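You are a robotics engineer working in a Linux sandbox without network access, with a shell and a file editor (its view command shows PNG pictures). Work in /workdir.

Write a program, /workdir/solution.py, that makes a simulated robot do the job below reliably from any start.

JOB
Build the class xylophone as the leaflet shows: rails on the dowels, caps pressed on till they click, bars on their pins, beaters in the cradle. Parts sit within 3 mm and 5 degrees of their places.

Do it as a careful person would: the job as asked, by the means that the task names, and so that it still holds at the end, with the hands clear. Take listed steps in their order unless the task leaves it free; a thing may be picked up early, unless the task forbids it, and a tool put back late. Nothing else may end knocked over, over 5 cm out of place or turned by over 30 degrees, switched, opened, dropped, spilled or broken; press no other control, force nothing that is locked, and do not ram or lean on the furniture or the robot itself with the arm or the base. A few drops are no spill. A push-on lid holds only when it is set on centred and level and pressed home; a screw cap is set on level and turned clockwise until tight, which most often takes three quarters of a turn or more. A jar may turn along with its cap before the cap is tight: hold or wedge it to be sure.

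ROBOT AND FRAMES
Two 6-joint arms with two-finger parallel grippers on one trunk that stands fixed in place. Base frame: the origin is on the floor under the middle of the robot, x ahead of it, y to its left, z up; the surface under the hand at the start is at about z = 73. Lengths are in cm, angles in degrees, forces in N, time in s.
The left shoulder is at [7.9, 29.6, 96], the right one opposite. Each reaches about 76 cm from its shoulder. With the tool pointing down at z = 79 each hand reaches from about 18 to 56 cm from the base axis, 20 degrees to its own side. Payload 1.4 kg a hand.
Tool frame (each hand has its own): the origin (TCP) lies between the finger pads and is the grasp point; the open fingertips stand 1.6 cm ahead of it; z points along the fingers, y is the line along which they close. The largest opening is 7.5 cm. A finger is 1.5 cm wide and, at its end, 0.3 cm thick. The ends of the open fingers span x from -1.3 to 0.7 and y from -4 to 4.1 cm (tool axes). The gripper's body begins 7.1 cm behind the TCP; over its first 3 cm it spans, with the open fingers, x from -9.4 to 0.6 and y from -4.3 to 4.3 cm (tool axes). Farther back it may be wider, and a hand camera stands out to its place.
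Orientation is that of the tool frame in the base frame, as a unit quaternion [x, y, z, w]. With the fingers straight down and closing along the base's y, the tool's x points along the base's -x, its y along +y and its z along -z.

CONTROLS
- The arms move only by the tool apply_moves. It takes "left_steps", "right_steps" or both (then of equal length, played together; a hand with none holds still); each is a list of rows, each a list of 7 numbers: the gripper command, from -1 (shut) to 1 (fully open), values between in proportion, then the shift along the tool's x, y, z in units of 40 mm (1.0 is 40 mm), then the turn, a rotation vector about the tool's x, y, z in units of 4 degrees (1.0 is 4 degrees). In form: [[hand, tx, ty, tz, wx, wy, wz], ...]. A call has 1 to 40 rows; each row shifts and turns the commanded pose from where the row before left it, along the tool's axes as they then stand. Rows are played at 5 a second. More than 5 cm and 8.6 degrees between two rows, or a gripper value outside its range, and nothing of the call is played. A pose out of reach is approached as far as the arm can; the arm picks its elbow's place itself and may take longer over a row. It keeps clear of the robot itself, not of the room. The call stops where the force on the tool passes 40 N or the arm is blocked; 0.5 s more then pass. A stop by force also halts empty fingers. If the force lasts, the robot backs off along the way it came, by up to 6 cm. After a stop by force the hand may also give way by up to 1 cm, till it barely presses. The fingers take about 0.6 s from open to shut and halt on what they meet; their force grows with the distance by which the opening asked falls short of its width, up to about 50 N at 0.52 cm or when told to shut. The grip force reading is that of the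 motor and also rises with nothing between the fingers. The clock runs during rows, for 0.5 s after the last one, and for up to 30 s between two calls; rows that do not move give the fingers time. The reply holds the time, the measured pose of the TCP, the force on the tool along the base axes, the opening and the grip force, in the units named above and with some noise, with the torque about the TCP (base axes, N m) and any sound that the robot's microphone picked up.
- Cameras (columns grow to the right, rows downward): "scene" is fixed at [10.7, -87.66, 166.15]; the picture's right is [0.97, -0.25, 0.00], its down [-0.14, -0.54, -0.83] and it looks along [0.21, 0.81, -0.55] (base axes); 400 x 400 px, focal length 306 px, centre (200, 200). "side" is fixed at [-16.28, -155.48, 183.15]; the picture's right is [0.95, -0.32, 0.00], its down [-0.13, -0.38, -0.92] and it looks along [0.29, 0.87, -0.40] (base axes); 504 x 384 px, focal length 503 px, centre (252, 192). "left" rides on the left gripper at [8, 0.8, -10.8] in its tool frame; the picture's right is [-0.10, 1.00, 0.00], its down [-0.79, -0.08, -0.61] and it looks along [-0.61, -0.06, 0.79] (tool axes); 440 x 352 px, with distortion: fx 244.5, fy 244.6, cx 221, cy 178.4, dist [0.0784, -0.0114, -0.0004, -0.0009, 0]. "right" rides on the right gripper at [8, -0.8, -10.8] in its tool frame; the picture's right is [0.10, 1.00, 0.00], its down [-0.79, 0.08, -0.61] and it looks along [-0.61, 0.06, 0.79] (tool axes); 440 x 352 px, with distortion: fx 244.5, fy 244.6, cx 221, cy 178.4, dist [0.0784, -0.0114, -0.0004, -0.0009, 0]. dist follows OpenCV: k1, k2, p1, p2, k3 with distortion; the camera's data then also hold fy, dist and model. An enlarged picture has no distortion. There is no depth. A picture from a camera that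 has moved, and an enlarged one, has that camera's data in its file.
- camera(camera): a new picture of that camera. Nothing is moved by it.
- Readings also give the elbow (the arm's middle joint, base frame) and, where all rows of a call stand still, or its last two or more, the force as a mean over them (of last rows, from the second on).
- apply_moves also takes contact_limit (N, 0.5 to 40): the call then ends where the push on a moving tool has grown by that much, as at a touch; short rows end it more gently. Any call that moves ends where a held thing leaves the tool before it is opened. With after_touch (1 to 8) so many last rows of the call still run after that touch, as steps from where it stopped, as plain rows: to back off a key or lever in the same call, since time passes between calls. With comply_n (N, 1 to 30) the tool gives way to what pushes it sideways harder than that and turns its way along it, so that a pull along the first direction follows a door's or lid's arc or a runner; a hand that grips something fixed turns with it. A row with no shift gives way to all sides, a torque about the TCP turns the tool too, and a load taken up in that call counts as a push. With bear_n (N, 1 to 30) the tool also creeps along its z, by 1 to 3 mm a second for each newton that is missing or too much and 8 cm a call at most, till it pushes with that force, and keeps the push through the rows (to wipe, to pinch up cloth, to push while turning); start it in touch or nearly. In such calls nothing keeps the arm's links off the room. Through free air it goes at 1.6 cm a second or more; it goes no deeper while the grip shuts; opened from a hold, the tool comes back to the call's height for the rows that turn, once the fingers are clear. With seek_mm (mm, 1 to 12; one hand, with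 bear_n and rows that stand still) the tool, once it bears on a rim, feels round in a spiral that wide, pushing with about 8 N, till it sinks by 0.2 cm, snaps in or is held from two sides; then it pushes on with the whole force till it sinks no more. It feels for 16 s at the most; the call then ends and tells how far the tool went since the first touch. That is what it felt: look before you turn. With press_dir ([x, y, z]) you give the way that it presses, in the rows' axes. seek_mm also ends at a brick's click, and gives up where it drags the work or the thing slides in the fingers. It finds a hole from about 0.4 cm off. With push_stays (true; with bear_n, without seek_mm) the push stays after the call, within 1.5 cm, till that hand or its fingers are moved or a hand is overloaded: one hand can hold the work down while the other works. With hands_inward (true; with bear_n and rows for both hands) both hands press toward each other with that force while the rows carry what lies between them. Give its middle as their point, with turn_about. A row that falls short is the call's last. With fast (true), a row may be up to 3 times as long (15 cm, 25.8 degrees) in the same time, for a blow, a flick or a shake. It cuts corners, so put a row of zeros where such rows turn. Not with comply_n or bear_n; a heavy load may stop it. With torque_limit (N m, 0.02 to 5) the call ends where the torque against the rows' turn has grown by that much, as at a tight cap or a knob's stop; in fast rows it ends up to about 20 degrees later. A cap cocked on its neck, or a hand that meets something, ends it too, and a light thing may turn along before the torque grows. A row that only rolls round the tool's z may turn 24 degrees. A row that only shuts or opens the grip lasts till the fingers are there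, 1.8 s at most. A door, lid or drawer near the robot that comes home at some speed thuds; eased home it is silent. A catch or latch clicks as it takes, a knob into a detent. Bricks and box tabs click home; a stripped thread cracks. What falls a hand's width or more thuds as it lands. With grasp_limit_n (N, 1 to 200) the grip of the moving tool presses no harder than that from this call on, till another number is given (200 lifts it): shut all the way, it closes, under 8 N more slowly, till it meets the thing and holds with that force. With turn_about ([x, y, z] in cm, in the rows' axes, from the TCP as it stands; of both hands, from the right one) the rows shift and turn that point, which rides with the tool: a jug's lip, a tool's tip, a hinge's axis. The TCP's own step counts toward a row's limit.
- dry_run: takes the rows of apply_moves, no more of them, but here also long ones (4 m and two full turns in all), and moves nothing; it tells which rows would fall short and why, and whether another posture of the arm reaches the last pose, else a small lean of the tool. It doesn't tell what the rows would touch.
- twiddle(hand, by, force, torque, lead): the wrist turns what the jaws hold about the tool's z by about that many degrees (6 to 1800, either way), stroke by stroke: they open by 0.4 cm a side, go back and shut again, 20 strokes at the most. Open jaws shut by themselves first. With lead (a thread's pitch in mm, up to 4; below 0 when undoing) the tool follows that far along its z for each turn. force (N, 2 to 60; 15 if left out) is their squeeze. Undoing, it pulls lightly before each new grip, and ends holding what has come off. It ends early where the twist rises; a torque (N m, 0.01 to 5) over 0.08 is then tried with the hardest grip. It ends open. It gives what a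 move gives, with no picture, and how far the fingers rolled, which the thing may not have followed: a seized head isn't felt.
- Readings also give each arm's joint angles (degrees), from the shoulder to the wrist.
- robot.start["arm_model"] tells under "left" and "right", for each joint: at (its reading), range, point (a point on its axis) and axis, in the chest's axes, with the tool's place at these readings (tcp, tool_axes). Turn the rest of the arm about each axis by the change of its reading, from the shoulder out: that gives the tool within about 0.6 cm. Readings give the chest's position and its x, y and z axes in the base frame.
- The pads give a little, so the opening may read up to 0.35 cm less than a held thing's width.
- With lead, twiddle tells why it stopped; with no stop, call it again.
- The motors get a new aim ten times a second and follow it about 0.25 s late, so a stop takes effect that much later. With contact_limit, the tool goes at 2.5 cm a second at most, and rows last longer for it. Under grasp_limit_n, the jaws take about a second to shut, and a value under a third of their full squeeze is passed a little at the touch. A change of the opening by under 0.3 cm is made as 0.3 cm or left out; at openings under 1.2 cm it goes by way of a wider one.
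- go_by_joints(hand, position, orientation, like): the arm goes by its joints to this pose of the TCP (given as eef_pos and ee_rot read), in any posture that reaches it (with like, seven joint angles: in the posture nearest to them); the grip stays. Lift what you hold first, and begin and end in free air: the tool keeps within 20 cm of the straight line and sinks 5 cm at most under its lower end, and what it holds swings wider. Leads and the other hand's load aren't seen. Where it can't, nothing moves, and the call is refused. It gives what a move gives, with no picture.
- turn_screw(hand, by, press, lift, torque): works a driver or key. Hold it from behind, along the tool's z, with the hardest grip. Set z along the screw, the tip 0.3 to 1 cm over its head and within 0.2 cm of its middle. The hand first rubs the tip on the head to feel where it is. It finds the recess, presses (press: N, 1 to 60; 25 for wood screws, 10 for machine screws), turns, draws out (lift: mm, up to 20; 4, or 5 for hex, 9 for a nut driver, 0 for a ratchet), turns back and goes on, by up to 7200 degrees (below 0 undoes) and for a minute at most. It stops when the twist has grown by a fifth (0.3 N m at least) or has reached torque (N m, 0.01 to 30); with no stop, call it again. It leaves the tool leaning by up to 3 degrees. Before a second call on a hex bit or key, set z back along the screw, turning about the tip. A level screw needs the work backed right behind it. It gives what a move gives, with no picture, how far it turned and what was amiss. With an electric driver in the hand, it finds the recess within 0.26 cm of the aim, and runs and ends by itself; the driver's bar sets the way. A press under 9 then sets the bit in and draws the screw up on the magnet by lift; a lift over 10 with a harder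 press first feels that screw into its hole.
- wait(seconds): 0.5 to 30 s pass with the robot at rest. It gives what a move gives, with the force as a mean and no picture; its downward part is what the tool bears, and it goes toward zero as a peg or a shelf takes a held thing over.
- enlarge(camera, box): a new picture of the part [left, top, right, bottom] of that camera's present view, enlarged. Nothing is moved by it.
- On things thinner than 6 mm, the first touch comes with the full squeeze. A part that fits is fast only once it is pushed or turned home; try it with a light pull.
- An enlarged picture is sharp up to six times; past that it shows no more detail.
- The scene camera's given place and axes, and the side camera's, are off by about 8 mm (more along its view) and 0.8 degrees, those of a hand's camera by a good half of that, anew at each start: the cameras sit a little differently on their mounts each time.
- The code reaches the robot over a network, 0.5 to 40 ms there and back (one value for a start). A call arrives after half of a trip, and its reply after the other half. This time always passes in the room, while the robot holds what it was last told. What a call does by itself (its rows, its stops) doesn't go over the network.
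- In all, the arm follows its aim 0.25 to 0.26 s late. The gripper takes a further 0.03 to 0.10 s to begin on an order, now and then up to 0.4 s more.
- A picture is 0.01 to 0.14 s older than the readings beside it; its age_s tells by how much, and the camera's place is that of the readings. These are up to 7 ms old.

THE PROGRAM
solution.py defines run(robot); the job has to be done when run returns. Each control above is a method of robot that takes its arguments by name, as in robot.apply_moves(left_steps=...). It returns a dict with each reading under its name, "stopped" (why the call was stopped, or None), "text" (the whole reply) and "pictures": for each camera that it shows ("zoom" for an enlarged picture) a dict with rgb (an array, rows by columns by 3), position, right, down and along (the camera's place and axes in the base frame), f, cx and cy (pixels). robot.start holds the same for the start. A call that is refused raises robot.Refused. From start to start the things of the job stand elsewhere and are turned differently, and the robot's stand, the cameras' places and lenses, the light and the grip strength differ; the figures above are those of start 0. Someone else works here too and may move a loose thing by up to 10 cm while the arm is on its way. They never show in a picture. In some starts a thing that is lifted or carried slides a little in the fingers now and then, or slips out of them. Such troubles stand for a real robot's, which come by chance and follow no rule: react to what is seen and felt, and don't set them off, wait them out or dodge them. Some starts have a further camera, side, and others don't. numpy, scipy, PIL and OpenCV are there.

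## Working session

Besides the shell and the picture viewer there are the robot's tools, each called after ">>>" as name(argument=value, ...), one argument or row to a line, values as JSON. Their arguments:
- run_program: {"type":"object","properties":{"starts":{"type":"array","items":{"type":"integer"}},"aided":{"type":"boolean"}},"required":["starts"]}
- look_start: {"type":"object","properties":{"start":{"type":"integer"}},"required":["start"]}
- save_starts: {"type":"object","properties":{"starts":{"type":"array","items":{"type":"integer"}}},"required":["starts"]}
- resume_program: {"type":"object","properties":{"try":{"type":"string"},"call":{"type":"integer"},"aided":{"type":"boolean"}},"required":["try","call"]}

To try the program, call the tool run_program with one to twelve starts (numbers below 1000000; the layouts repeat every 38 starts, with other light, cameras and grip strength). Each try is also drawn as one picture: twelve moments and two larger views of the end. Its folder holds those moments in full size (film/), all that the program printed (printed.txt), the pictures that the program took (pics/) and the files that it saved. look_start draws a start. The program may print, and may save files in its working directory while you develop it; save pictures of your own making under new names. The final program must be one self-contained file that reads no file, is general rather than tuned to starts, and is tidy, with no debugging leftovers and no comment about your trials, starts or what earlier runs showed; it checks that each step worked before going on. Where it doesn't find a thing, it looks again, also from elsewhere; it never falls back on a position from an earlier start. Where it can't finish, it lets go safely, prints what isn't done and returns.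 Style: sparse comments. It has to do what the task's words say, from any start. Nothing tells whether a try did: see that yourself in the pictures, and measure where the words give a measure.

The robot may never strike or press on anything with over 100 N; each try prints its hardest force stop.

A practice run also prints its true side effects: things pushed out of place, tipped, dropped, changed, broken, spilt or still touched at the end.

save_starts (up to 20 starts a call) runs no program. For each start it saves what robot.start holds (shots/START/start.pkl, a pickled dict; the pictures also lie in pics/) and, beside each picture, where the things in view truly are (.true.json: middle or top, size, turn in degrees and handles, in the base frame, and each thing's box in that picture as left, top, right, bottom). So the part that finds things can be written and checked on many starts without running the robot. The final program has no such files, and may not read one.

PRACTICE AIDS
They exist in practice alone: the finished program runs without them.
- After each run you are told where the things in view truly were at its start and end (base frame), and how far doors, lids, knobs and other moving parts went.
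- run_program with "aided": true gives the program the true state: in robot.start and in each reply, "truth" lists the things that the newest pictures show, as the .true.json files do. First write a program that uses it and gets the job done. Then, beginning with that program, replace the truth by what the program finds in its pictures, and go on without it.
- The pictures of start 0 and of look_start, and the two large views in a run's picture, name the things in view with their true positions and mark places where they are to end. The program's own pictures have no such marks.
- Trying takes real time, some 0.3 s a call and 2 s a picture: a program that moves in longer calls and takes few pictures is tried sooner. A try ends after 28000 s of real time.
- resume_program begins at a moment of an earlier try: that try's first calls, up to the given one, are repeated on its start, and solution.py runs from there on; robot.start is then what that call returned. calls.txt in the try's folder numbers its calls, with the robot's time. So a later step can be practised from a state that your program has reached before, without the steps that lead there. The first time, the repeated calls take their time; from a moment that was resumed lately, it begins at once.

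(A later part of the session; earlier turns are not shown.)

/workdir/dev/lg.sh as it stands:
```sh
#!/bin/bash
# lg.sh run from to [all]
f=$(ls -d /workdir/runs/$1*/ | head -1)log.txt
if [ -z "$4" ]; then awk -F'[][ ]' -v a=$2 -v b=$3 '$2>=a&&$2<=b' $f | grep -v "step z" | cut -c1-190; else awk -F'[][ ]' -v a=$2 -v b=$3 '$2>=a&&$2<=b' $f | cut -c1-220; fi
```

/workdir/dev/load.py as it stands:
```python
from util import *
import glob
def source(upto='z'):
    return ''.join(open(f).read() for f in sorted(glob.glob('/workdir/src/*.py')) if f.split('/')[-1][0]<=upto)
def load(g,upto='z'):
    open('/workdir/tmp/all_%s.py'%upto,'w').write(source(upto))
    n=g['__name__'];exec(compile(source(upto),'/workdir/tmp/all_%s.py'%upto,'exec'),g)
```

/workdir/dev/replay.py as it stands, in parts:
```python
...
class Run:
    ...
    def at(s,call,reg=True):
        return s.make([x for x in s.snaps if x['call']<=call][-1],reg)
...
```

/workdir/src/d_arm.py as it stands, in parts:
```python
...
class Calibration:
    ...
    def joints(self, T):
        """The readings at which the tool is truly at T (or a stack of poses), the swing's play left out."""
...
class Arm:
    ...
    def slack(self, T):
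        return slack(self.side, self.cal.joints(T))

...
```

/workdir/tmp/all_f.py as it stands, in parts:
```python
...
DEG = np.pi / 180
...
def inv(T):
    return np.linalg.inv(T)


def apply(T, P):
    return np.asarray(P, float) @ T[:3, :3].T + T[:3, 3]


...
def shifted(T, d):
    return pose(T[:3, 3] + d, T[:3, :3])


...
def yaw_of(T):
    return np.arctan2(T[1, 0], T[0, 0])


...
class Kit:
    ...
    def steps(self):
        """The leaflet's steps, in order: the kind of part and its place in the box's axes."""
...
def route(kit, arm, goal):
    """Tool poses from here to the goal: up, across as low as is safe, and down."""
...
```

>>> run_program(
  starts=[400,401,402,404,408,409,418,419,425,431,437,445],
)

```text
start 400: the program ran to its end; ended at 1135 s after 1030 calls; force stops 0; side effects: none; picture: runs/031_start400/film.png
truly, at the start (base frame, cm): pinned felt rail middle [25.3, -1.0, 75.7], turned -90.0 degrees; pinned felt rail middle [29.3, -1.0, 75.7], turned -90.0 degrees; red note bar middle [46.7, -26.6, 74.7], turned -90.0 degrees; orange note bar middle [26.5, 29.8, 74.7], turned 23.0 degrees; yellow note bar middle [46.7, -36.4, 74.7], turned -90.0 degrees; green note bar middle [46.7, 19.7, 74.7], turned -90.0 degrees; teal note bar middle [46.7, -21.7, 74.7], turned -90.0 degrees; blue note bar middle [46.7, 34.4, 74.7], turned -90.0 degrees; purple note bar middle [25.6, -28.7, 74.7], turned -146.0 degrees; pink note bar middle [42.5, 26.7, 74.7], turned 74.0 degrees; xylophone beater middle [44.9, 39.2, 76.1], turned 90.0 degrees; xylophone beater middle [44.8, -41.2, 76.1], turned 90.0 degrees; black dowel cap middle [33.7, 34.7, 75.0], turned -178.0 degrees; black dowel cap middle [21.9, -1.2, 73.8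], turned -110.0 degrees; black dowel cap middle [32.2, -20.3, 75.0], turned -60.0 degrees; black dowel cap middle [49.5, -32.8, 75.0], turned -155.0 degrees
truly, at the end (base frame, cm): pinned felt rail middle [44.2, -0.9, 79.7], turned -86.0 degrees; pinned felt rail middle [52.2, -1.0, 79.7], turned -94.0 degrees; red note bar middle [48.3, 10.4, 80.2], turned 90.0 degrees; orange note bar middle [48.3, 7.1, 80.2], turned 90.0 degrees; yellow note bar middle [48.2, 3.8, 80.2], turned -92.0 degrees; green note bar middle [48.2, 0.8, 80.2], turned -90.0 degrees; teal note bar middle [48.3, -2.5, 80.2], turned -90.0 degrees; blue note bar middle [48.3, -5.7, 80.2], turned -89.0 degrees; purple note bar middle [48.3, -8.8, 80.2], turned -90.0 degrees; pink note bar middle [48.3, -12.2, 80.2], turned -90.0 degrees; xylophone beater middle [37.9, -2.0, 76.9], turned 0.0 degrees; xylophone beater middle [34.7, -2.1, 76.9], turned 180.0 degrees; black dowel cap middle [53.1, 14.7, 80.2], turned -77.0 degrees; black dowel cap middle [45.1, -16.7, 80.2], turned -175.0 degrees; black power lead middle [61.1, -39.2, 73.3]; purple patch lead middle [61.1, 38.0, 73.3]
rai@56 set0 rai@133 cap@198 cap@242 cap@289 cap@334 red@433 set0 ora@507 yel@553 gre@598 tea@641 blu@687 pur@733 pin@789 set0 bea@883 bea@925 | looks 6 real 1224

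start 401: the program ran to its end; ended at 944 s after 895 calls; force stops 0; side effects: none; picture: runs/031_start401/film.png
truly, at the start (base frame, cm): pinned felt rail middle [25.3, -16.0, 75.7], turned -90.0 degrees; pinned felt rail middle [29.3, -16.0, 75.7], turned -90.0 degrees; red note bar middle [46.7, -41.6, 74.7], turned -90.0 degrees; orange note bar middle [46.7, 14.5, 74.7], turned -90.0 degrees; yellow note bar middle [50.2, -45.7, 74.7], turned 89.0 degrees; green note bar middle [46.7, 4.7, 74.7], turned -90.0 degrees; teal note bar middle [46.7, -36.7, 74.7], turned -90.0 degrees; blue note bar middle [43.8, 19.2, 74.7], turned -98.0 degrees; purple note bar middle [26.9, -46.6, 74.7], turned 41.0 degrees; pink note bar middle [31.2, 20.5, 74.7], turned 5.0 degrees; xylophone beater middle [44.9, 24.2, 76.1], turned 90.0 degrees; xylophone beater middle [44.8, -56.2, 76.1], turned 90.0 degrees; black dowel cap middle [26.3, 14.4, 75.0], turned -156.0 degrees; black dowel cap middle [22.1, -6.8, 73.8], turned 126.0 degrees; black dowel cap middle [39.9, -45.6, 75.0], turned 125.0 degrees; black dowel cap middle [52.6, -59.9, 73.8], turned -85.0 degrees
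truly, at the end (base frame, cm): pinned felt rail middle [44.0, -15.9, 79.7], turned -87.0 degrees; pinned felt rail middle [52.0, -15.9, 79.7], turned -94.0 degrees; red note bar middle [48.2, -4.7, 80.2], turned -91.0 degrees; orange note bar middle [48.1, -7.8, 80.2], turned -90.0 degrees; yellow note bar middle [48.0, -11.1, 80.2], turned 89.0 degrees; green note bar middle [48.0, -14.2, 80.2], turned -90.0 degrees; teal note bar middle [48.1, -17.4, 80.2], turned -90.0 degrees; blue note bar middle [48.2, -20.6, 80.2], turned 90.0 degrees; purple note bar middle [48.2, -23.9, 80.2], turned 89.0 degrees; pink note bar middle [48.1, -27.2, 80.2], turned -90.0 degrees; xylophone beater middle [34.6, -16.9, 76.9], turned 0.0 degrees; xylophone beater middle [38.0, -16.9, 76.9], turned 0.0 degrees; black dowel cap middle [53.1, -0.4, 80.2], turned -79.0 degrees; black dowel cap middle [43.2, -0.3, 80.2], turned 51.0 degrees; black dowel cap middle [51.1, -31.7, 80.2], turned -162.0 degrees; black dowel cap middle [45.0, -31.7, 80.2], turned -33.0 degrees
rai@54 rai@101 cap@161 cap@211 cap@261 cap@309 red@352 ora@398 yel@441 gre@486 tea@529 blu@575 set0 pur@664 pin@710 bea@756 bea@795 | looks 6 real 1056

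start 402: the program ran to its end; ended at 1052 s after 939 calls; force stops 0; side effects: none; picture: runs/031_start402/film.png
truly, at the start (base frame, cm): pinned felt rail middle [30.3, -6.0, 75.7], turned -90.0 degrees; pinned felt rail middle [34.3, -6.0, 75.7], turned -90.0 degrees; red note bar middle [51.7, -31.6, 74.7], turned -90.0 degrees; orange note bar middle [51.7, 24.5, 74.7], turned -90.0 degrees; yellow note bar middle [51.7, -41.4, 74.7], turned -90.0 degrees; green note bar middle [51.7, 14.7, 74.7], turned -90.0 degrees; teal note bar middle [51.7, -26.7, 74.7], turned -90.0 degrees; blue note bar middle [51.7, 29.4, 74.7], turned -90.0 degrees; purple note bar middle [51.7, -36.5, 74.7], turned -90.0 degrees; pink note bar middle [33.5, 25.5, 74.7], turned -94.0 degrees; xylophone beater middle [49.9, 34.2, 76.1], turned 91.0 degrees; xylophone beater middle [49.8, -46.2, 76.1], turned 91.0 degrees; black dowel cap middle [45.1, 18.0, 75.0], turned 92.0 degrees; black dowel cap middle [31.1, 13.6, 75.0], turned 149.0 degrees; black dowel cap middle [34.8, -38.1, 75.0], turned 50.0 degrees; black dowel cap middle [29.2, -26.1, 75.0], turned -71.0 degrees
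truly, at the end (base frame, cm): pinned felt rail middle [49.1, -6.0, 79.7], turned -87.0 degrees; pinned felt rail middle [57.1, -6.1, 79.7], turned -94.0 degrees; red note bar middle [53.0, 5.3, 80.2], turned -91.0 degrees; orange note bar middle [53.1, 2.1, 80.2], turned -90.0 degrees; yellow note bar middle [53.1, -1.2, 80.2], turned -91.0 degrees; green note bar middle [53.1, -4.3, 80.2], turned -91.0 degrees; teal note bar middle [53.2, -7.5, 80.2], turned -91.0 degrees; blue note bar middle [53.2, -10.7, 80.2], turned 89.0 degrees; purple note bar middle [53.0, -13.9, 80.2], turned -91.0 degrees; pink note bar middle [53.0, -17.3, 80.2], turned 90.0 degrees; xylophone beater middle [43.0, -6.9, 76.9], turned 0.0 degrees; xylophone beater middle [39.8, -7.0, 76.9], turned 0.0 degrees; black dowel cap middle [48.2, 9.6, 80.2], turned 123.0 degrees; black power lead middle [66.1, -44.2, 73.3]; black power plug middle [64.0, -33.0, 73.6], turned 0.0 degrees
rai@52 rai@95 [115 stopped in row 12 (right hand): held thing lef] lose rail cap@177 [222 stopped in row 5 (left hand): arm was blocked;] cap@225 cap@274 cap@318 red@367 ora@412 yel@453 gre@500 tea@543 blu@590 set0 pur@663 pin@708 set0 lose pink [742 pink bar isn't where it was] bea@794 bea@840 | looks 8 real 1132

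start 404: the program ran to its end; ended at 467 s after 324 calls; force stops 0; side effects: none; picture: runs/031_start404/film.png
truly, at the start (base frame, cm): pinned felt rail middle [30.3, 4.0, 75.7], turned -90.0 degrees; pinned felt rail middle [26.3, -7.4, 74.5], turned 88.0 degrees; red note bar middle [51.7, -21.6, 74.7], turned -90.0 degrees; orange note bar middle [35.8, 41.0, 74.7], turned -8.0 degrees; yellow note bar middle [51.7, -31.4, 74.7], turned -90.0 degrees; green note bar middle [51.7, 24.7, 74.7], turned -90.0 degrees; teal note bar middle [51.7, -16.7, 74.7], turned -90.0 degrees; blue note bar middle [51.7, 39.4, 74.7], turned -90.0 degrees; purple note bar middle [51.7, -26.5, 74.7], turned -90.0 degrees; pink note bar middle [58.5, 29.3, 74.7], turned -88.0 degrees; xylophone beater middle [49.9, 44.2, 76.1], turned 91.0 degrees; xylophone beater middle [49.8, -36.2, 76.1], turned 91.0 degrees; black dowel cap middle [35.2, -28.5, 75.0], turned -91.0 degrees; black dowel cap middle [33.9, -17.9, 75.0], turned 109.0 degrees; black power lead middle [66.1, -34.2, 73.3]; black power plug middle [64.0, -23.0, 73.6], turned 0.0 degrees
truly, at the end (base frame, cm): pinned felt rail middle [57.2, 3.9, 79.7], turned -94.0 degrees; pinned felt rail middle [23.3, 2.9, 6.1], turned 90.0 degrees; red note bar middle [51.7, -21.6, 74.7], turned -90.0 degrees; orange note bar middle [35.8, 41.0, 74.7], turned -8.0 degrees; yellow note bar middle [51.7, -31.4, 74.7], turned -90.0 degrees; green note bar middle [51.7, 24.7, 74.7], turned -90.0 degrees; teal note bar middle [51.7, -16.7, 74.7], turned -90.0 degrees; blue note bar middle [51.7, 39.4, 74.7], turned -90.0 degrees; purple note bar middle [51.7, -26.5, 74.7], turned -90.0 degrees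; pink note bar middle [58.5, 29.3, 74.7], turned -88.0 degrees; xylophone beater middle [49.9, 44.2, 76.1], turned 91.0 degrees; xylophone beater middle [49.8, -36.2, 76.1], turned 91.0 degrees; black dowel cap middle [35.2, -28.5, 75.0], turned -91.0 degrees; purple patch lead middle [66.1, 43.0, 73.3]; purple jack plug middle [64.0, 32.2, 73.6], turned -180.0 degrees
Not finished: the rail isn't found. Still to be fitted: rail, cap, cap, cap, cap, red bar, orange bar, yellow bar, green bar, teal bar, blue bar, purple bar, pink bar, beater, beater.
rai@53 set0 rai@146 [167 stopped in row 26 (left hand): held thing left] lose rail [323 rail isn't found] | looks 40 real 529

start 408: the program ran to its end; ended at 1062 s after 973 calls; force stops 0; side effects: none; picture: runs/031_start408/film.png
truly, at the start (base frame, cm): pinned felt rail middle [24.7, -8.9, 75.7], turned 89.0 degrees; pinned felt rail middle [29.3, -16.0, 75.7], turned -90.0 degrees; red note bar middle [46.7, -41.6, 74.7], turned -90.0 degrees; orange note bar middle [29.5, 18.8, 74.7], turned -85.0 degrees; yellow note bar middle [46.7, -51.4, 74.7], turned -90.0 degrees; green note bar middle [46.7, 4.7, 74.7], turned -90.0 degrees; teal note bar middle [46.7, -36.7, 74.7], turned -90.0 degrees; blue note bar middle [48.9, 28.5, 73.5], turned -88.0 degrees; purple note bar middle [46.7, -46.5, 74.7], turned -90.0 degrees; pink note bar middle [46.7, 9.6, 74.7], turned -90.0 degrees; xylophone beater middle [44.9, 24.2, 76.1], turned 91.0 degrees; xylophone beater middle [44.8, -56.2, 76.1], turned 91.0 degrees; black dowel cap middle [55.8, 10.8, 75.0], turned 34.0 degrees; black dowel cap middle [36.1, -47.9, 75.0], turned 11.0 degrees; black dowel cap middle [29.4, -39.6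, 75.0], turned -34.0 degrees; xylophone work board middle [39.6, -16.0, 74.8], turned -90.0 degrees
truly, at the end (base frame, cm): pinned felt rail middle [44.1, -15.9, 79.7], turned 93.0 degrees; pinned felt rail middle [52.1, -15.9, 79.7], turned -94.0 degrees; red note bar middle [48.2, -4.6, 80.2], turned -90.0 degrees; orange note bar middle [48.3, -7.8, 80.2], turned -90.0 degrees; yellow note bar middle [48.3, -11.1, 80.2], turned -91.0 degrees; green note bar middle [48.1, -14.2, 80.2], turned -90.0 degrees; teal note bar middle [48.2, -17.4, 80.2], turned -90.0 degrees; blue note bar middle [48.2, -20.6, 80.2], turned 90.0 degrees; purple note bar middle [48.2, -23.8, 80.2], turned -90.0 degrees; pink note bar middle [48.1, -27.2, 80.2], turned -90.0 degrees; xylophone beater middle [34.6, -16.9, 76.9], turned 0.0 degrees; xylophone beater middle [37.8, -17.0, 76.9], turned 0.0 degrees; black dowel cap middle [53.1, -0.3, 80.2], turned 38.0 degrees; black dowel cap middle [51.1, -31.7, 80.2], turned 179.0 degrees; black dowel cap middle [45.1, -31.7, 80.2], turned -176.0 degrees; black power plug middle [59.0, -43.0, 73.6], turned 0.0 degrees
rai@54 rai@100 cap@144 cap@194 [203 cap has moved] cap@252 cap@299 red@345 ora@393 set0 yel@468 gre@516 tea@563 blu@610 set0 pur@688 pin@733 bea@778 bea@822 OFF beater bea@921 | looks 6 real 1157

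start 409: the program ran to its end; ended at 1081 s after 963 calls; force stops 0; side effects: none; picture: runs/031_start409/film.png
truly, at the start (base frame, cm): pinned felt rail middle [22.1, -29.0, 75.5], turned -97.0 degrees; pinned felt rail middle [29.3, -6.0, 75.7], turned -90.0 degrees; red note bar middle [46.7, -31.6, 74.7], turned -90.0 degrees; orange note bar middle [46.7, 24.5, 74.7], turned -90.0 degrees; yellow note bar middle [46.7, -41.4, 74.7], turned -90.0 degrees; green note bar middle [24.7, 20.3, 74.7], turned -14.0 degrees; teal note bar middle [46.7, -26.7, 74.7], turned -90.0 degrees; blue note bar middle [46.7, 29.4, 74.7], turned -90.0 degrees; purple note bar middle [46.7, -36.5, 74.7], turned -90.0 degrees; pink note bar middle [49.5, 15.7, 74.7], turned -81.0 degrees; xylophone beater middle [44.9, 34.2, 76.1], turned 91.0 degrees; xylophone beater middle [44.8, -46.2, 76.1], turned 91.0 degrees; black dowel cap middle [31.7, 28.4, 75.0], turned -9.0 degrees; black dowel cap middle [37.9, 16.0, 75.0], turned 132.0 degrees; black dowel cap middle [24.7, -9.3, 75.0], turned -12.0 degrees; black dowel cap middle [29.1, -37.0, 75.0], turned 36.0 degrees
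truly, at the end (base frame, cm): pinned felt rail middle [44.1, -5.9, 79.7], turned -86.0 degrees; pinned felt rail middle [52.1, -6.0, 79.7], turned -94.0 degrees; red note bar middle [48.3, 5.3, 80.2], turned -90.0 degrees; orange note bar middle [48.2, 2.1, 80.2], turned -90.0 degrees; yellow note bar middle [48.3, -1.1, 80.2], turned -90.0 degrees; green note bar middle [48.2, -4.3, 80.2], turned -91.0 degrees; teal note bar middle [48.2, -7.4, 80.2], turned -90.0 degrees; blue note bar middle [48.2, -10.8, 80.2], turned 90.0 degrees; purple note bar middle [48.3, -13.8, 80.2], turned -90.0 degrees; pink note bar middle [48.3, -17.1, 80.2], turned 90.0 degrees; xylophone beater middle [37.9, -7.1, 76.9], turned 0.0 degrees; xylophone beater middle [34.8, -6.9, 76.9], turned 180.0 degrees; black dowel cap middle [43.1, 9.6, 80.2], turned -112.0 degrees; black dowel cap middle [53.0, 9.6, 80.2], turned -141.0 degrees; black dowel cap middle [45.0, -21.7, 80.2], turned 25.0 degrees; black dowel cap middle [51.1, -21.7, 80.2], turned 96.0 degrees
rai@54 rai@97 set0 cap@171 cap@220 cap@266 [274 cap has moved] cap@326 red@371 ora@417 yel@461 gre@506 tea@554 blu@599 set0 pur@674 pin@723 set0 bea@797 [815 beater has moved] [823 beater has moved] bea@864 | looks 6 real 1179

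start 418: the program ran to its end; ended at 1081 s after 973 calls; force stops 0; side effects: none; picture: runs/031_start418/film.png
truly, at the start (base frame, cm): pinned felt rail middle [22.5, 14.3, 75.6], turned 98.0 degrees; pinned felt rail middle [29.3, -1.0, 75.7], turned -90.0 degrees; red note bar middle [46.7, -26.6, 74.7], turned -90.0 degrees; orange note bar middle [46.7, 29.5, 74.7], turned -90.0 degrees; yellow note bar middle [46.7, -36.4, 74.7], turned -90.0 degrees; green note bar middle [46.7, 19.7, 74.7], turned -90.0 degrees; teal note bar middle [46.7, -21.7, 74.7], turned -90.0 degrees; blue note bar middle [47.9, 33.9, 74.7], turned 93.0 degrees; purple note bar middle [46.7, -31.5, 74.7], turned -90.0 degrees; pink note bar middle [45.1, 24.3, 74.7], turned 84.0 degrees; xylophone beater middle [44.9, 39.2, 76.1], turned 91.0 degrees; xylophone beater middle [44.8, -41.2, 76.1], turned 91.0 degrees; black dowel cap middle [30.7, 23.9, 75.0], turned 81.0 degrees; black dowel cap middle [29.4, 27.0, 75.0], turned -72.0 degrees; black dowel cap middle [28.0, -26.1, 75.0], turned 169.0 degrees; black dowel cap middle [33.0, -37.4, 75.0], turned 25.0 degrees
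truly, at the end (base frame, cm): pinned felt rail middle [44.1, -0.9, 79.7], turned 93.0 degrees; pinned felt rail middle [52.1, -1.0, 79.7], turned -94.0 degrees; red note bar middle [48.1, 10.3, 80.2], turned -90.0 degrees; orange note bar middle [48.2, 7.2, 80.2], turned -90.0 degrees; yellow note bar middle [48.1, 3.9, 80.2], turned -90.0 degrees; green note bar middle [48.2, 0.8, 80.2], turned -90.0 degrees; teal note bar middle [48.1, -2.4, 80.2], turned -90.0 degrees; blue note bar middle [48.2, -5.6, 80.2], turned 90.0 degrees; purple note bar middle [48.1, -8.8, 80.2], turned -90.0 degrees; pink note bar middle [48.2, -12.1, 80.2], turned -90.0 degrees; xylophone beater middle [38.0, -2.0, 76.9], turned 0.0 degrees; xylophone beater middle [34.8, -1.9, 76.9], turned 0.0 degrees; black dowel cap middle [53.1, 14.7, 80.2], turned 43.0 degrees; black dowel cap middle [43.1, 14.7, 80.2], turned -43.0 degrees; black power lead middle [61.1, -39.2, 73.3]; purple patch lead middle [61.1, 38.0, 73.3]
rai@56 set0 rai@130 set0 cap@204 cap@256 cap@304 cap@349 red@400 ora@441 yel@486 gre@534 tea@584 blu@630 pur@680 pin@725 set0 bea@799 bea@844 set2 | looks 6 real 1138

start 419: the program ran to its end; ended at 1091 s after 969 calls; force stops 0; side effects: none; picture: runs/031_start419/film.png
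truly, at the start (base frame, cm): pinned felt rail middle [35.3, -11.0, 75.7], turned -90.0 degrees; pinned felt rail middle [39.3, -11.0, 75.7], turned -90.0 degrees; red note bar middle [56.7, -36.6, 74.7], turned -90.0 degrees; orange note bar middle [56.7, 19.5, 74.7], turned -90.0 degrees; yellow note bar middle [56.7, -46.4, 74.7], turned -90.0 degrees; green note bar middle [37.6, 21.4, 74.7], turned 91.0 degrees; teal note bar middle [56.7, -31.7, 74.7], turned -90.0 degrees; blue note bar middle [56.7, 24.4, 74.7], turned -90.0 degrees; purple note bar middle [40.9, -42.2, 74.7], turned -31.0 degrees; pink note bar middle [56.7, 14.6, 74.7], turned -90.0 degrees; xylophone beater middle [54.9, 29.2, 76.1], turned 90.0 degrees; xylophone beater middle [54.8, -51.2, 76.1], turned 90.0 degrees; black dowel cap middle [45.1, 25.3, 75.0], turned -124.0 degrees; black dowel cap middle [34.5, 10.5, 75.0], turned -150.0 degrees; black dowel cap middle [62.1, -42.6, 75.0], turned 72.0 degrees; black dowel cap middle [31.4, -27.6, 73.8], turned -102.0 degrees
truly, at the end (base frame, cm): pinned felt rail middle [62.1, -11.0, 79.7], turned -94.0 degrees; pinned felt rail middle [54.1, -10.9, 79.7], turned -87.0 degrees; red note bar middle [58.2, 0.3, 80.2], turned -91.0 degrees; orange note bar middle [58.2, -2.9, 80.2], turned -91.0 degrees; yellow note bar middle [58.2, -6.0, 80.2], turned -90.0 degrees; green note bar middle [58.1, -9.2, 80.2], turned -90.0 degrees; teal note bar middle [58.1, -12.4, 80.2], turned -90.0 degrees; blue note bar middle [58.0, -15.6, 80.2], turned -90.0 degrees; purple note bar middle [57.9, -18.8, 80.2], turned -90.0 degrees; pink note bar middle [58.0, -22.2, 80.2], turned -90.0 degrees; xylophone beater middle [47.8, -11.8, 76.9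], turned 0.0 degrees; xylophone beater middle [44.7, -11.9, 76.9], turned 0.0 degrees; black dowel cap middle [53.1, 4.7, 80.2], turned -170.0 degrees; black dowel cap middle [63.1, 4.6, 80.2], turned 149.0 degrees; black dowel cap middle [61.1, -26.7, 80.2], turned 82.0 degrees
rai@55 rai@97 cap@141 [193 stopped in row 5 (left hand): arm was blocked;] cap@196 cap@242 cap@289 red@337 ora@382 yel@425 gre@469 set0 [503 green bar has moved] [512 green bar has moved] tea@588 blu@628 set0 pur@701 pin@758 set0 bea@831 bea@873 | looks 6 real 1219

start 425: the program ran to its end; ended at 1078 s after 979 calls; force stops 0; side effects: none; picture: runs/031_start425/film.png
truly, at the start (base frame, cm): pinned felt rail middle [35.3, -6.0, 75.7], turned -90.0 degrees; pinned felt rail middle [39.3, -6.0, 75.7], turned -90.0 degrees; red note bar middle [56.7, -31.6, 74.7], turned -90.0 degrees; orange note bar middle [56.7, 24.5, 74.7], turned -90.0 degrees; yellow note bar middle [56.7, -41.4, 74.7], turned -90.0 degrees; green note bar middle [56.7, 14.7, 74.7], turned -90.0 degrees; teal note bar middle [58.4, -27.2, 74.7], turned -87.0 degrees; blue note bar middle [56.7, 29.4, 74.7], turned -90.0 degrees; purple note bar middle [56.7, -36.5, 74.7], turned -90.0 degrees; pink note bar middle [56.7, 19.6, 74.7], turned -90.0 degrees; xylophone beater middle [54.9, 34.2, 76.1], turned 91.0 degrees; xylophone beater middle [54.8, -46.2, 76.1], turned 91.0 degrees; black dowel cap middle [41.4, 19.3, 75.0], turned -45.0 degrees; black dowel cap middle [36.9, 20.1, 75.0], turned -86.0 degrees; black dowel cap middle [32.2, -21.6, 73.8], turned -80.0 degrees; black dowel cap middle [40.8, -41.4, 75.0], turned 67.0 degrees
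truly, at the end (base frame, cm): pinned felt rail middle [54.1, -5.9, 79.7], turned -87.0 degrees; pinned felt rail middle [62.1, -5.9, 79.7], turned -94.0 degrees; red note bar middle [58.2, 5.3, 80.2], turned 89.0 degrees; orange note bar middle [58.2, 2.1, 80.2], turned -92.0 degrees; yellow note bar middle [58.2, -1.1, 80.2], turned -92.0 degrees; green note bar middle [58.0, -4.2, 80.2], turned -91.0 degrees; teal note bar middle [58.0, -7.4, 80.2], turned -90.0 degrees; blue note bar middle [58.1, -10.6, 80.2], turned 90.0 degrees; purple note bar middle [58.0, -13.8, 80.2], turned -90.0 degrees; pink note bar middle [58.2, -17.1, 80.2], turned -90.0 degrees; xylophone beater middle [48.0, -6.8, 76.9], turned 0.0 degrees; xylophone beater middle [44.8, -7.0, 76.9], turned 0.0 degrees; black dowel cap middle [53.2, 9.7, 80.2], turned -82.0 degrees; black dowel cap middle [63.1, 9.7, 80.2], turned -128.0 degrees
rai@55 rai@105 cap@163 [210 stopped in row 5 (left hand): arm was blocked;] cap@213 cap@266 cap@310 red@359 set0 ora@434 yel@478 gre@525 tea@568 [575 teal bar has moved] blu@617 set0 pur@688 pin@731 set0 bea@809 bea@853 set2 | looks 6 real 1179

start 431: the program ran to its end; ended at 1417 s after 1141 calls; force stops 0; side effects: none; picture: runs/031_start431/film.png
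truly, at the start (base frame, cm): pinned felt rail middle [19.7, -16.4, 73.4], turned -90.0 degrees; pinned felt rail middle [27.5, -5.0, 75.7], turned -95.0 degrees; red note bar middle [46.7, -36.6, 74.7], turned -90.0 degrees; orange note bar middle [46.7, 19.5, 74.7], turned -90.0 degrees; yellow note bar middle [46.7, -46.4, 74.7], turned -90.0 degrees; green note bar middle [46.7, 9.7, 74.7], turned -90.0 degrees; teal note bar middle [30.2, -44.4, 74.7], turned 89.0 degrees; blue note bar middle [46.7, 24.4, 74.7], turned -90.0 degrees; purple note bar middle [46.7, -41.5, 74.7], turned -90.0 degrees; pink note bar middle [46.7, 14.6, 74.7], turned -90.0 degrees; xylophone beater middle [44.9, 29.2, 76.1], turned 91.0 degrees; xylophone beater middle [44.8, -51.2, 76.1], turned 91.0 degrees; black dowel cap middle [32.1, 20.6, 75.0], turned -45.0 degrees; black dowel cap middle [31.2, 24.5, 75.0], turned 10.0 degrees; black dowel cap middle [29.0, -31.5, 75.0], turned 54.0 degrees; black dowel cap middle [29.5, -35.7, 75.0], turned 66.0 degrees
truly, at the end (base frame, cm): pinned felt rail middle [44.2, -10.9, 79.7], turned 94.0 degrees; pinned felt rail middle [52.2, -10.9, 79.7], turned -94.0 degrees; red note bar middle [48.2, 0.4, 80.2], turned -90.0 degrees; orange note bar middle [48.1, -2.8, 80.2], turned -90.0 degrees; yellow note bar middle [48.3, -6.1, 80.2], turned -92.0 degrees; green note bar middle [48.3, -9.2, 80.2], turned -90.0 degrees; teal note bar middle [48.2, -12.5, 80.2], turned 90.0 degrees; blue note bar middle [48.0, -15.6, 80.2], turned -90.0 degrees; purple note bar middle [48.2, -18.8, 80.2], turned -90.0 degrees; pink note bar middle [48.3, -22.1, 80.2], turned -90.0 degrees; xylophone beater middle [38.0, -12.0, 76.9], turned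 0.0 degrees; xylophone beater middle [34.6, -12.0, 76.9], turned 0.0 degrees; black dowel cap middle [45.1, -26.7, 80.2], turned -178.0 degrees; black dowel cap middle [53.1, 4.7, 80.2], turned -101.0 degrees; black power plug middle [59.0, -38.0, 73.6], turned 0.0 degrees; black power lead middle [61.1, -49.2, 73.3]
rai@135 rai@195 set130 lose rail [244 rail has moved] [252 rail has moved] set90 lose rail set35 lose rail cap@372 cap@418 cap@471 cap@519 [526 cap has moved] red@574 ora@617 yel@658 gre@708 tea@750 blu@795 set0 pur@877 pin@921 set0 bea@1000 bea@1043 | looks 26 real 1407

start 437: the program ran to its end; ended at 1401 s after 1243 calls; force stops 0; side effects: none; picture: runs/031_start437/film.png
truly, at the start (base frame, cm): pinned felt rail middle [35.3, -11.0, 75.7], turned -90.0 degrees; pinned felt rail middle [39.3, -11.0, 75.7], turned -90.0 degrees; red note bar middle [56.7, -36.6, 74.7], turned -90.0 degrees; orange note bar middle [56.7, 19.5, 74.7], turned -90.0 degrees; yellow note bar middle [56.7, -46.4, 74.7], turned -90.0 degrees; green note bar middle [56.7, 9.7, 74.7], turned -90.0 degrees; teal note bar middle [56.7, -31.7, 74.7], turned -90.0 degrees; blue note bar middle [56.7, 24.4, 74.7], turned -90.0 degrees; purple note bar middle [56.7, -41.5, 74.7], turned -90.0 degrees; pink note bar middle [56.7, 14.6, 74.7], turned -90.0 degrees; xylophone beater middle [54.9, 29.2, 76.1], turned 91.0 degrees; xylophone beater middle [54.8, -51.2, 76.1], turned 91.0 degrees; black dowel cap middle [47.7, 24.2, 75.0], turned 164.0 degrees; black dowel cap middle [37.8, 20.9, 75.0], turned -88.0 degrees; black dowel cap middle [44.4, -46.6, 75.0], turned 142.0 degrees; black dowel cap middle [67.9, -42.2, 73.8], turned 140.0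 degrees
truly, at the end (base frame, cm): pinned felt rail middle [62.2, -10.9, 79.7], turned -94.0 degrees; pinned felt rail middle [54.2, -10.9, 79.7], turned -87.0 degrees; red note bar middle [58.3, 0.3, 80.2], turned -91.0 degrees; orange note bar middle [58.3, -2.8, 80.2], turned -91.0 degrees; yellow note bar middle [58.3, -6.0, 80.2], turned -90.0 degrees; green note bar middle [58.3, -9.2, 80.2], turned -90.0 degrees; teal note bar middle [58.3, -12.4, 80.2], turned -90.0 degrees; blue note bar middle [58.2, -15.6, 80.2], turned -90.0 degrees; purple note bar middle [58.3, -18.8, 80.2], turned -90.0 degrees; pink note bar middle [58.3, -22.1, 80.2], turned 90.0 degrees; xylophone beater middle [47.9, -12.0, 76.9], turned 0.0 degrees; xylophone beater middle [44.8, -11.9, 76.9], turned 0.0 degrees; black dowel cap middle [63.1, 4.7, 80.2], turned 127.0 degrees; black dowel cap middle [53.2, 4.7, 80.2], turned -60.0 degrees; black dowel cap middle [55.1, -26.6, 80.2], turned -54.0 degrees
rai@56 rai@96 cap@143 [185 cap has slid in fingers] set0 [241 stopped in row 5 (left hand): arm was blocked;] [244 cap isn't seated] [316 stopped in row 5 (left hand): arm was blocked;] cap@319 [382 stopped in row 5 (right hand): arm was blocked] cap@385 cap@436 set90 lose cap [490 cap has moved] [508 cap has moved] set20 lose cap red@590 ora@636 yel@683 gre@746 set0 tea@824 blu@869 set0 pur@939 pin@985 set0 bea@1056 [1101 beater isn't seated] bea@1144 | looks 8 real 1544

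start 445: the program ran to its end; ended at 1410 s after 1186 calls; force stops 0; side effects: none; picture: runs/031_start445/film.png
truly, at the start (base frame, cm): pinned felt rail middle [35.3, -6.0, 75.7], turned -90.0 degrees; pinned felt rail middle [39.3, -6.0, 75.7], turned -90.0 degrees; red note bar middle [49.3, -32.3, 74.7], turned -90.0 degrees; orange note bar middle [56.7, 24.5, 74.7], turned -90.0 degrees; yellow note bar middle [56.7, -41.4, 74.7], turned -90.0 degrees; green note bar middle [56.7, 14.7, 74.7], turned -90.0 degrees; teal note bar middle [56.7, -26.7, 74.7], turned -90.0 degrees; blue note bar middle [38.3, 27.0, 74.7], turned -116.0 degrees; purple note bar middle [53.6, -37.0, 74.7], turned 85.0 degrees; pink note bar middle [56.7, 19.6, 74.7], turned -90.0 degrees; xylophone beater middle [54.9, 34.2, 76.1], turned 91.0 degrees; xylophone beater middle [54.8, -46.2, 76.1], turned 91.0 degrees; black dowel cap middle [46.9, 17.0, 75.0], turned -103.0 degrees; black dowel cap middle [45.4, -42.4, 75.0], turned 53.0 degrees; black dowel cap middle [33.9, -32.0, 75.0], turned 71.0 degrees
truly, at the end (base frame, cm): pinned felt rail middle [54.1, -5.9, 79.7], turned -86.0 degrees; pinned felt rail middle [62.1, -5.9, 79.7], turned -93.0 degrees; red note bar middle [58.2, 5.3, 80.2], turned 89.0 degrees; orange note bar middle [58.2, 2.1, 80.2], turned -90.0 degrees; yellow note bar middle [58.2, -1.1, 80.2], turned -92.0 degrees; green note bar middle [58.0, -4.2, 80.2], turned -90.0 degrees; teal note bar middle [58.1, -7.4, 80.2], turned -90.0 degrees; blue note bar middle [58.2, -10.6, 80.2], turned 90.0 degrees; purple note bar middle [58.3, -13.8, 80.2], turned 90.0 degrees; pink note bar middle [58.2, -17.1,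 80.2], turned 90.0 degrees; xylophone beater middle [47.9, -7.0, 76.9], turned 0.0 degrees; xylophone beater middle [44.7, -7.1, 76.9], turned 0.0 degrees; black dowel cap middle [63.1, 9.7, 80.2], turned -156.0 degrees
rai@72 rai@112 [129 stopped in row 15 (right hand): held thing lef] lose rail [143 rail has moved] [152 rail has moved] set0 cap@241 [286 stopped in row 5 (left hand): arm was blocked;] cap@289 cap@338 set0 cap@410 set20 lose cap set0 red@530 set0 ora@604 yel@645 gre@687 tea@729 blu@786 set0 pur@874 pin@921 set0 bea@996 bea@1037 OFF beater bea@1138 | looks 10 real 1471
```

```bash
cd /workdir && dev/lg.sh 031_start404 128 185 | cut -c1-200; sed -n 160,170p runs/031_start404/calls.txt | cut -c1-200
```

```text
[129 156]   reg l OK 0.79/150 [-0.07 -0.04 -0.06] [ 0.    0.07 -0.01] sd [0.05 0.04 0.05]
[129 156]   see held rail 1 [0.82] [-0.03 -0.01  0.03] [-0.09  0.27 -0.08] box [8.01 0.02 6.49] tilt 1.4
[140 164]   reg l OK 0.85/60 [-0.   -0.01  0.01] [ 0.   -0.01  0.01] sd [0.06 0.04 0.04]
[140 164]   see held rail 1 [0.85] [ 0.03  0.01 -0.02] [-0.04 -0.67 -0.06] box [ 8.26 -0.05  4.33] tilt 1.2
[141 165]   fingers 3.94 -> 3.92
[143 168]   fingers 6.00 -> 6.03
[146 169]   reg l OK 0.95/179 [ 0. -0. -0.] [-0.04  0.    0.03] sd [0.05 0.04 0.05]
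[146 169]   see lying rail 1 [0.84]  [ 0.05 -0.06  0.06] [ 0.06 -0.24  0.09] box [ 8.31 -0.06  4.06] tilt 0.3 
[146 169] PICK rail left at [24.42 -7.39 72.99] up [-0. -0.  1.] pitch 15 yaw 178 cost 1.5 open 3.6+1.0 to [47.23  4.   78.2 ] up [0. 0. 1.] cpu 0
[147 171]   fingers 4.59 -> 4.63
[154 184]   reg l OK 1.00/61 [ 0.07 -0.01 -0.02] [-0.08 -0.09 -0.01] sd [0.08 0.24 0.08]
[154 184]   see lying rail 1 [0.75]  [-0.07  0.03  0.06] [ 0.2   0.14 -0.05] box [-22.65 -11.36  -1.16] tilt 0.1 
[164 192]   reg l OK 1.00/56 [-0.03  0.    0.01] [ 0.06 -0.01 -0.01] sd [0.07 0.24 0.08]
[164 192]   see lying rail 1 [0.74]  [ 0.02 -0.02  0.03] [-0.06  0.07 -0.02] box [-22.63 -11.38  -1.13] tilt 0.1 
[165 194]   fingers 0.00 -> 3.42
[166 195] PUT rail [0.23 0.   4.  ]
[167 202]    REPLY {'stopped': 'stopped in row 26 (left hand): the held thing left the tool; the commanded pose is now the measured one', 'heard': 'thud', 'stopped in row 26 (left hand)': 't
[167 202] TROUBLE stopped in row 26 (left hand): the held thing left the tool; the commanded pose is now the measured one
[168 202]   fingers 0.00 -> 0.00
[168 202] LOSE rail
[169 204]   fingers 0.50 -> 0.60
[170 206] LOOK [-11.88  -6.29   0.  ] 19 0.72
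[175 220]   reg r OK 0.88/183 [-0.05  0.01  0.12] [ 0.06 -0.06  0.02] sd [0.05 0.06 0.06]
[175 220]    missing ['rail']
[175 220] LOOK [-6. -8.  0.] 19 0.72
[179 223]   reg r OK 0.74/333 [0.01 0.03 0.  ] [ 0.06 -0.08 -0.07] sd [0.04 0.05 0.04]
[179 223]    missing ['rail']
[179 223] LOOK [-23.  -6.   0.] 19 0.72
[183 228]   reg r OK 0.88/119 [ 0.06  0.01 -0.03] [-0.07 -0.06  0.15] sd [0.06 0.07 0.08]
[183 228]    missing ['rail']
[183 228] LOOK [-6.  8.  0.] 19 0.72
160 189.5 s apply_moves
161 190.6 s wait
162 191.6 s wait
163 191.7 s enlarge
164 191.7 s enlarge
165 193.7 s apply_moves
166 195.2 s apply_moves
167 201.6 s apply_moves
168 202.5 s apply_moves
169 203.9 s apply_moves
170 206.0 s apply_moves
```

View /workdir/runs/031_start404/film.png

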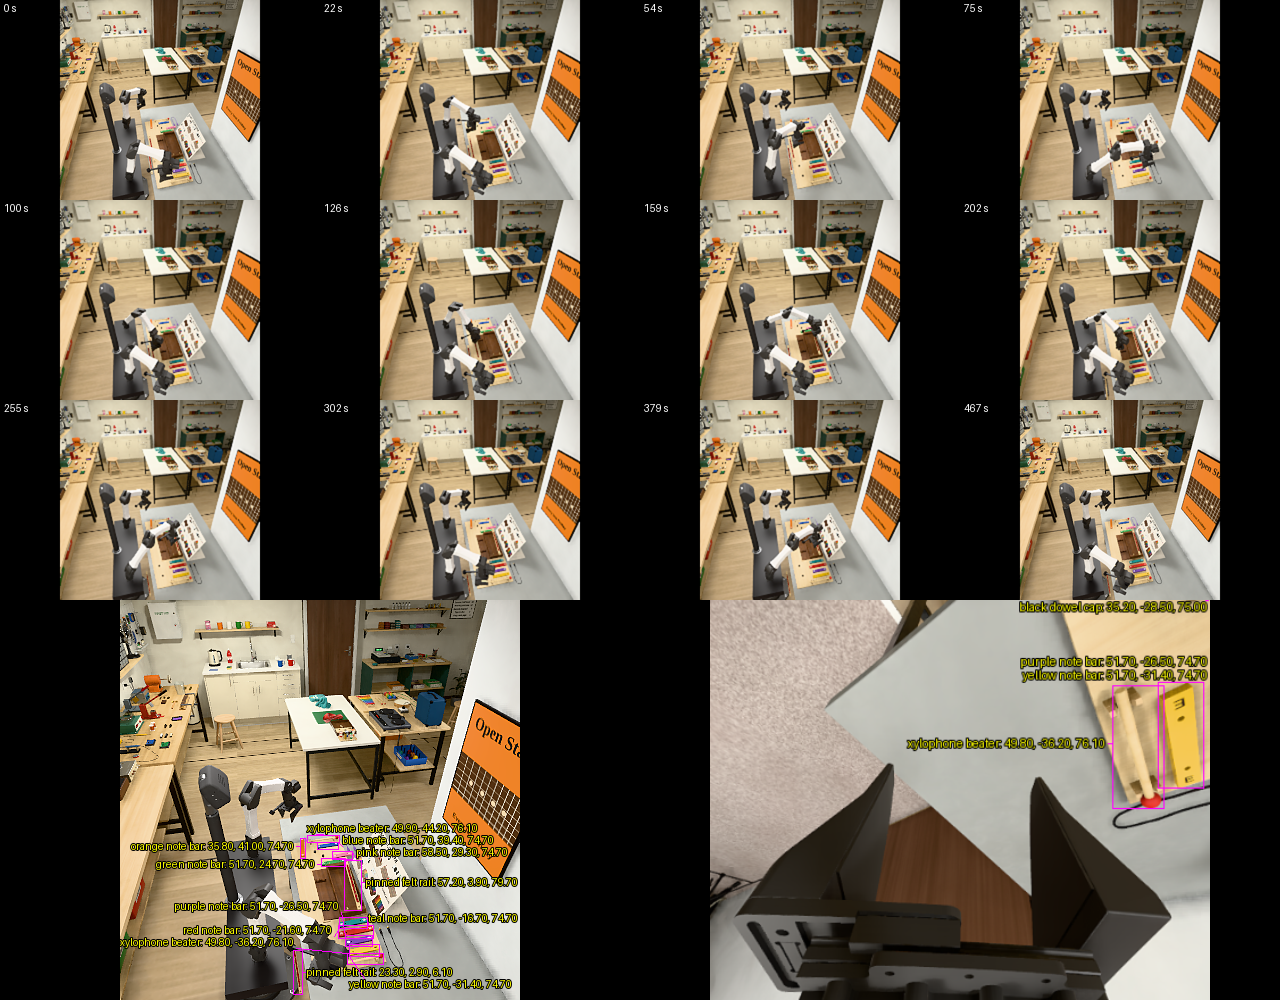

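```bash
cd /workdir && sed -n 1,3p runs/031_start404/joints.txt | cut -c1-250; grep -n "" runs/031_start404/joints.txt | awk -F'[: ]' '$2>=194 && $2<=203' | head -30 | cut -c1-200; cat runs/031_start404/printed.txt | head -5 | cut -c1-200; cat dev/replay.py | head -40 | cut -c1-200
```

```text
1.00000 1.00000 1.00000 0.00000 0.80398 0.06826 0.25404 1.23907 -0.01086 0.80351 0.80398 0.06826 0.25404 1.23907 -0.01086 0.80351 0.80416 0.06816 0.25417 1.23916 -0.01093 0.80360 -0.20000 -0.60000 0.80000 -0.01000 0.00000 0.04000 -46.10000 3.90000 0.
2.00000 -1.00000 1.70000 0.00000 -0.35500 0.11113 0.21306 1.25351 0.01186 -0.35280 -0.35500 0.11113 0.21306 1.25351 0.01186 -0.35280 -0.35470 0.11122 0.21295 1.25343 0.01173 -0.35263 0.70000 0.20000 0.00000 -0.01000 -0.01000 -0.01000 -20.30000 6.4000
3.00000 1.00000 2.80000 0.00000 0.80416 0.06816 0.25417 1.23916 -0.01093 0.80360 0.70416 -0.02693 0.37474 1.03655 0.00105 0.00594 0.70948 -0.01376 0.36366 1.04485 -0.00414 0.01336 1.80000 2.50000 1.00000 -0.04000 0.03000 -0.05000 -40.70000 -0.80000 0
147:194.00000 1.00000 250.00000 0.00000 -0.71013 0.14713 0.30563 1.20205 0.05544 -0.49543 0.67392 0.06733 0.28525 1.04197 -0.01204 -0.09333 0.66724 0.05724 0.29718 1.05017 -0.00895 -0.09054 -3.10000 -
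148:195.00000 -1.00000 254.80000 0.00000 -0.68709 0.00465 0.33866 1.00236 0.00336 -0.00848 0.53460 0.79837 -0.68627 1.24433 0.02177 0.23079 0.53055 0.78518 -0.67755 1.24005 0.02821 0.24064 -7.40000 -4
149:196.00000 -1.00000 255.60000 0.00000 0.53055 0.78518 -0.67755 1.24005 0.02821 0.24064 0.53460 0.79837 -0.68627 1.24433 0.02177 0.23079 0.53075 0.78913 -0.68275 1.24026 0.02818 0.24076 -5.40000 -3.
150:197.00000 -1.00000 256.60000 0.00000 0.53075 0.78913 -0.68275 1.24026 0.02818 0.24076 0.53460 0.79837 -0.68627 1.24433 0.02177 0.23079 0.53091 0.78902 -0.68291 1.24026 0.02815 0.24084 -5.50000 -4.
151:199.00000 -1.00000 262.10000 0.00000 0.53058 0.78869 -0.68308 1.24044 0.02788 0.24052 0.28600 0.04895 0.42479 1.22596 -0.07100 0.26563 0.29024 0.06275 0.41178 1.22188 -0.06384 0.26663 2.70000 2.00
152:200.00000 -1.00000 262.80000 0.00000 0.29024 0.06275 0.41178 1.22188 -0.06384 0.26663 0.28600 0.04895 0.42479 1.22596 -0.07100 0.26563 0.28931 0.05891 0.41698 1.22239 -0.06399 0.26708 3.00000 1.30
153:201.00000 -1.00000 263.90000 0.00000 0.28931 0.05891 0.41698 1.22239 -0.06399 0.26708 0.28600 0.04895 0.42479 1.22596 -0.07100 0.26563 0.28916 0.05873 0.41723 1.22255 -0.06389 0.26696 2.60000 2.30
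154:203.00000 -1.00000 267.90000 0.00000 0.28930 0.05841 0.41630 1.22295 -0.06405 0.26628 -0.69406 0.01018 0.33143 0.99516 0.00786 -0.00977 -0.68629 0.00559 0.34044 1.00281 0.00233 -0.01208 -3.00000 2
Not finished: the rail isn't found. Still to be fitted: rail, cap, cap, cap, cap, red bar, orange bar, yellow bar, green bar, teal bar, blue bar, purple bar, pink bar, beater, beater.
rai@53 set0 rai@146 [167 stopped in row 26 (left hand): held thing left] lose rail [323 rail isn't found] | looks 40 real 529
"""rebuilds the state at each look of a run"""
import os;os.environ['OMP_NUM_THREADS']='1'
import sys,glob,json,pickle,time
sys.path.insert(0,'/workdir/dev')
from load import *
load(globals(),'z')
from PIL import Image
np.set_printoptions(precision=2,suppress=True,linewidth=200)
class Run:
    def __init__(s,name):
        s.d=d=glob.glob('/workdir/runs/%s*/'%name)[0];s.snaps=[];f=open(d+'snaps.pkl','rb')
        while True:
            try: s.snaps.append(pickle.load(f))
            except Exception: break
        calls=[int(l.split()[0]) for l in open(d+'calls.txt') if 'enlarge' in l]
        s.files=dict(zip(calls,sorted(glob.glob(d+'pics/*_zoom.png'),key=lambda f:int(os.path.basename(f).split('_')[0]))))
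    def pic(s,c):
        f=s.files[c];j=json.load(open(f[:-3]+'json'));j['rgb']=np.array(Image.open(f).convert('RGB'));return Picture(j)
    def at(s,call,reg=True):
        return s.make([x for x in s.snaps if x['call']<=call][-1],reg)
    def make(s,x,reg=True):
        kit=Kit();kit.T=x['kit']
        for p,(T,fit) in zip(kit.parts,x['parts']): p.T,p.fitted=T,fit
        a=Arm.__new__(Arm);a.side=x['side'];a.hand='left' if a.side>0 else 'right';a.cal=Calibration(a.side);a.cal.x,a.cal.P=(v.copy() for v in x['cal'])
        a.q,a.eye,a.gap,a.grip=x['q'],x['eye'],x['gap'],x['grip'];a.opening=a.gap;a.holds=None if x['holds'] is None else kit.parts[x['holds']]
        n=len(x['pics']);pics=[s.pic(c) for c in range(x['call']-n+1,x['call']+1)]
        for p,(f,c,_) in zip(pics,x['pics']): p.f,p.centre=f,c
        def photo(point=None,zoom=1.):
            w=pics[0]
            if point is None: return w
            uv=w.project(apply(inv(a.T@a.eye),point));c=x['call']+1
            while c in s.files:
                z=s.pic(c);c+=1
                if abs(z.f/w.f-zoom)<.3 and np.abs(z.project(apply(inv(a.T@a.eye),point))-z.size/2).max()<100: return z
            half=w.size/2/zoom;m=np.clip(uv+.5,half,w.size-half);o=m-half
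            rgb=cv2.warpAffine(w.rgb,np.array([[zoom,0,(.5-o[0])*zoom-.5],[0,zoom,(.5-o[1])*zoom-.5]]),tuple(map(int,w.size)),flags=cv2.INTER_CUBIC)
            cx,cy=(w.centre+.5-o)*zoom
            return Picture(dict(rgb=rgb,f=w.f*zoom,cx=cx,cy=cy,position=w.read[:3,3],right=w.read[:3,0],down=w.read[:3,1],along=w.read[:3,2]))
        a.photo=photo;e=Eyes(kit)
        if reg: e.find_arm(a,pics)
```

```bash
cd /workdir/dev && cat > t1.py <<'E'
from replay import *
r=Run('031_start404')
out=r.at(164)
print([type(o) for o in out])
e,a=[o for o in out if isinstance(o,Eyes)][0],[o for o in out if isinstance(o,Arm)][0]
kit=e.kit;part=[p for p in kit.parts if p.kind=='rail' and not p.fitted][0]
print('kit',kit.T[:3,3],'tool',a.T[:3,3],a.q/DEG)
a.holds,a.grip,a.gap,a.opening=part,inv(part.T)@a.T,3.42,0
a.q=a.cal.joints(shifted(a.T,Z*2.5))
place=list(kit.steps())[1][1]
for T in kit.T@place@part.turns:
    g=shifted(T@a.grip,Z*4.2)
    print('slack',a.slack(g)/DEG)
    if a.slack(g)>0:
        path=route(kit,a,g)
        for i,P in enumerate(path):
            if i%3==1: H=P@inv(a.grip);print(i+1,H[:3,3],'yaw %.0f tilt %.0f'%(yaw_of(H)/DEG,np.arccos(H[2,2])/DEG),'ends',apply(H,part.keys).round(0).ravel())
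E
python3 t1.py
```

```text
[<class 'replay.Eyes'>, <class 'replay.Arm'>, <class 'list'>]
kit [47.   4.  74.2] tool [ 24.38 -13.75  76.51] [-64.58  60.66 -29.34  66.39  14.94 115.13]
slack -20.66818223605774
slack 36.243534449380256
2 [24.29 -7.39 78.54] yaw 88 tilt 0 ends [ 25.   8.  79.  24. -23.  79.]
5 [24.32 -7.26 78.58] yaw 89 tilt 0 ends [ 25.   8.  79.  24. -23.  79.]
8 [24.42 -6.64 78.75] yaw 93 tilt 1 ends [ 24.   9.  79.  25. -22.  78.]
11 [24.61 -5.6  79.04] yaw 102 tilt 3 ends [ 21.  10.  80.  28. -21.  79.]
14 [24.88 -4.37 79.39] yaw 113 tilt 5 ends [ 19.  10.  80.  31. -19.  79.]
17 [25.32 -3.18 79.74] yaw 128 tilt 7 ends [ 16.   9.  81.  35. -16.  79.]
20 [26.1  -2.22 80.05] yaw 145 tilt 9 ends [ 13.   7.  81.  39. -11.  79.]
23 [27.44 -1.59 80.3 ] yaw 164 tilt 11 ends [12.  3. 81. 43. -6. 80.]
26 [29.48 -1.19 80.5 ] yaw -177 tilt 11 ends [14. -2. 80. 45. -0. 81.]
29 [32.23 -0.81 80.7 ] yaw -158 tilt 10 ends [18. -7. 80. 47.  5. 81.]
32 [35.49 -0.25 80.96] yaw -139 tilt 9 ends [ 24. -10.  80.  47.  10.  82.]
35 [38.9   0.58 81.28] yaw -123 tilt 7 ends [ 30. -13.  80.  47.  14.  82.]
38 [42.05  1.63 81.65] yaw -108 tilt 4 ends [ 37. -13.  81.  47.  17.  82.]
41 [44.61  2.7  81.99] yaw -97 tilt 2 ends [ 43. -13.  82.  47.  18.  82.]
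44 [46.35  3.54 82.26] yaw -90 tilt 1 ends [ 46. -12.  82.  46.  19.  82.]
47 [47.16  3.97 82.39] yaw -87 tilt 0 ends [ 48. -12.  82.  46.  20.  82.]
```

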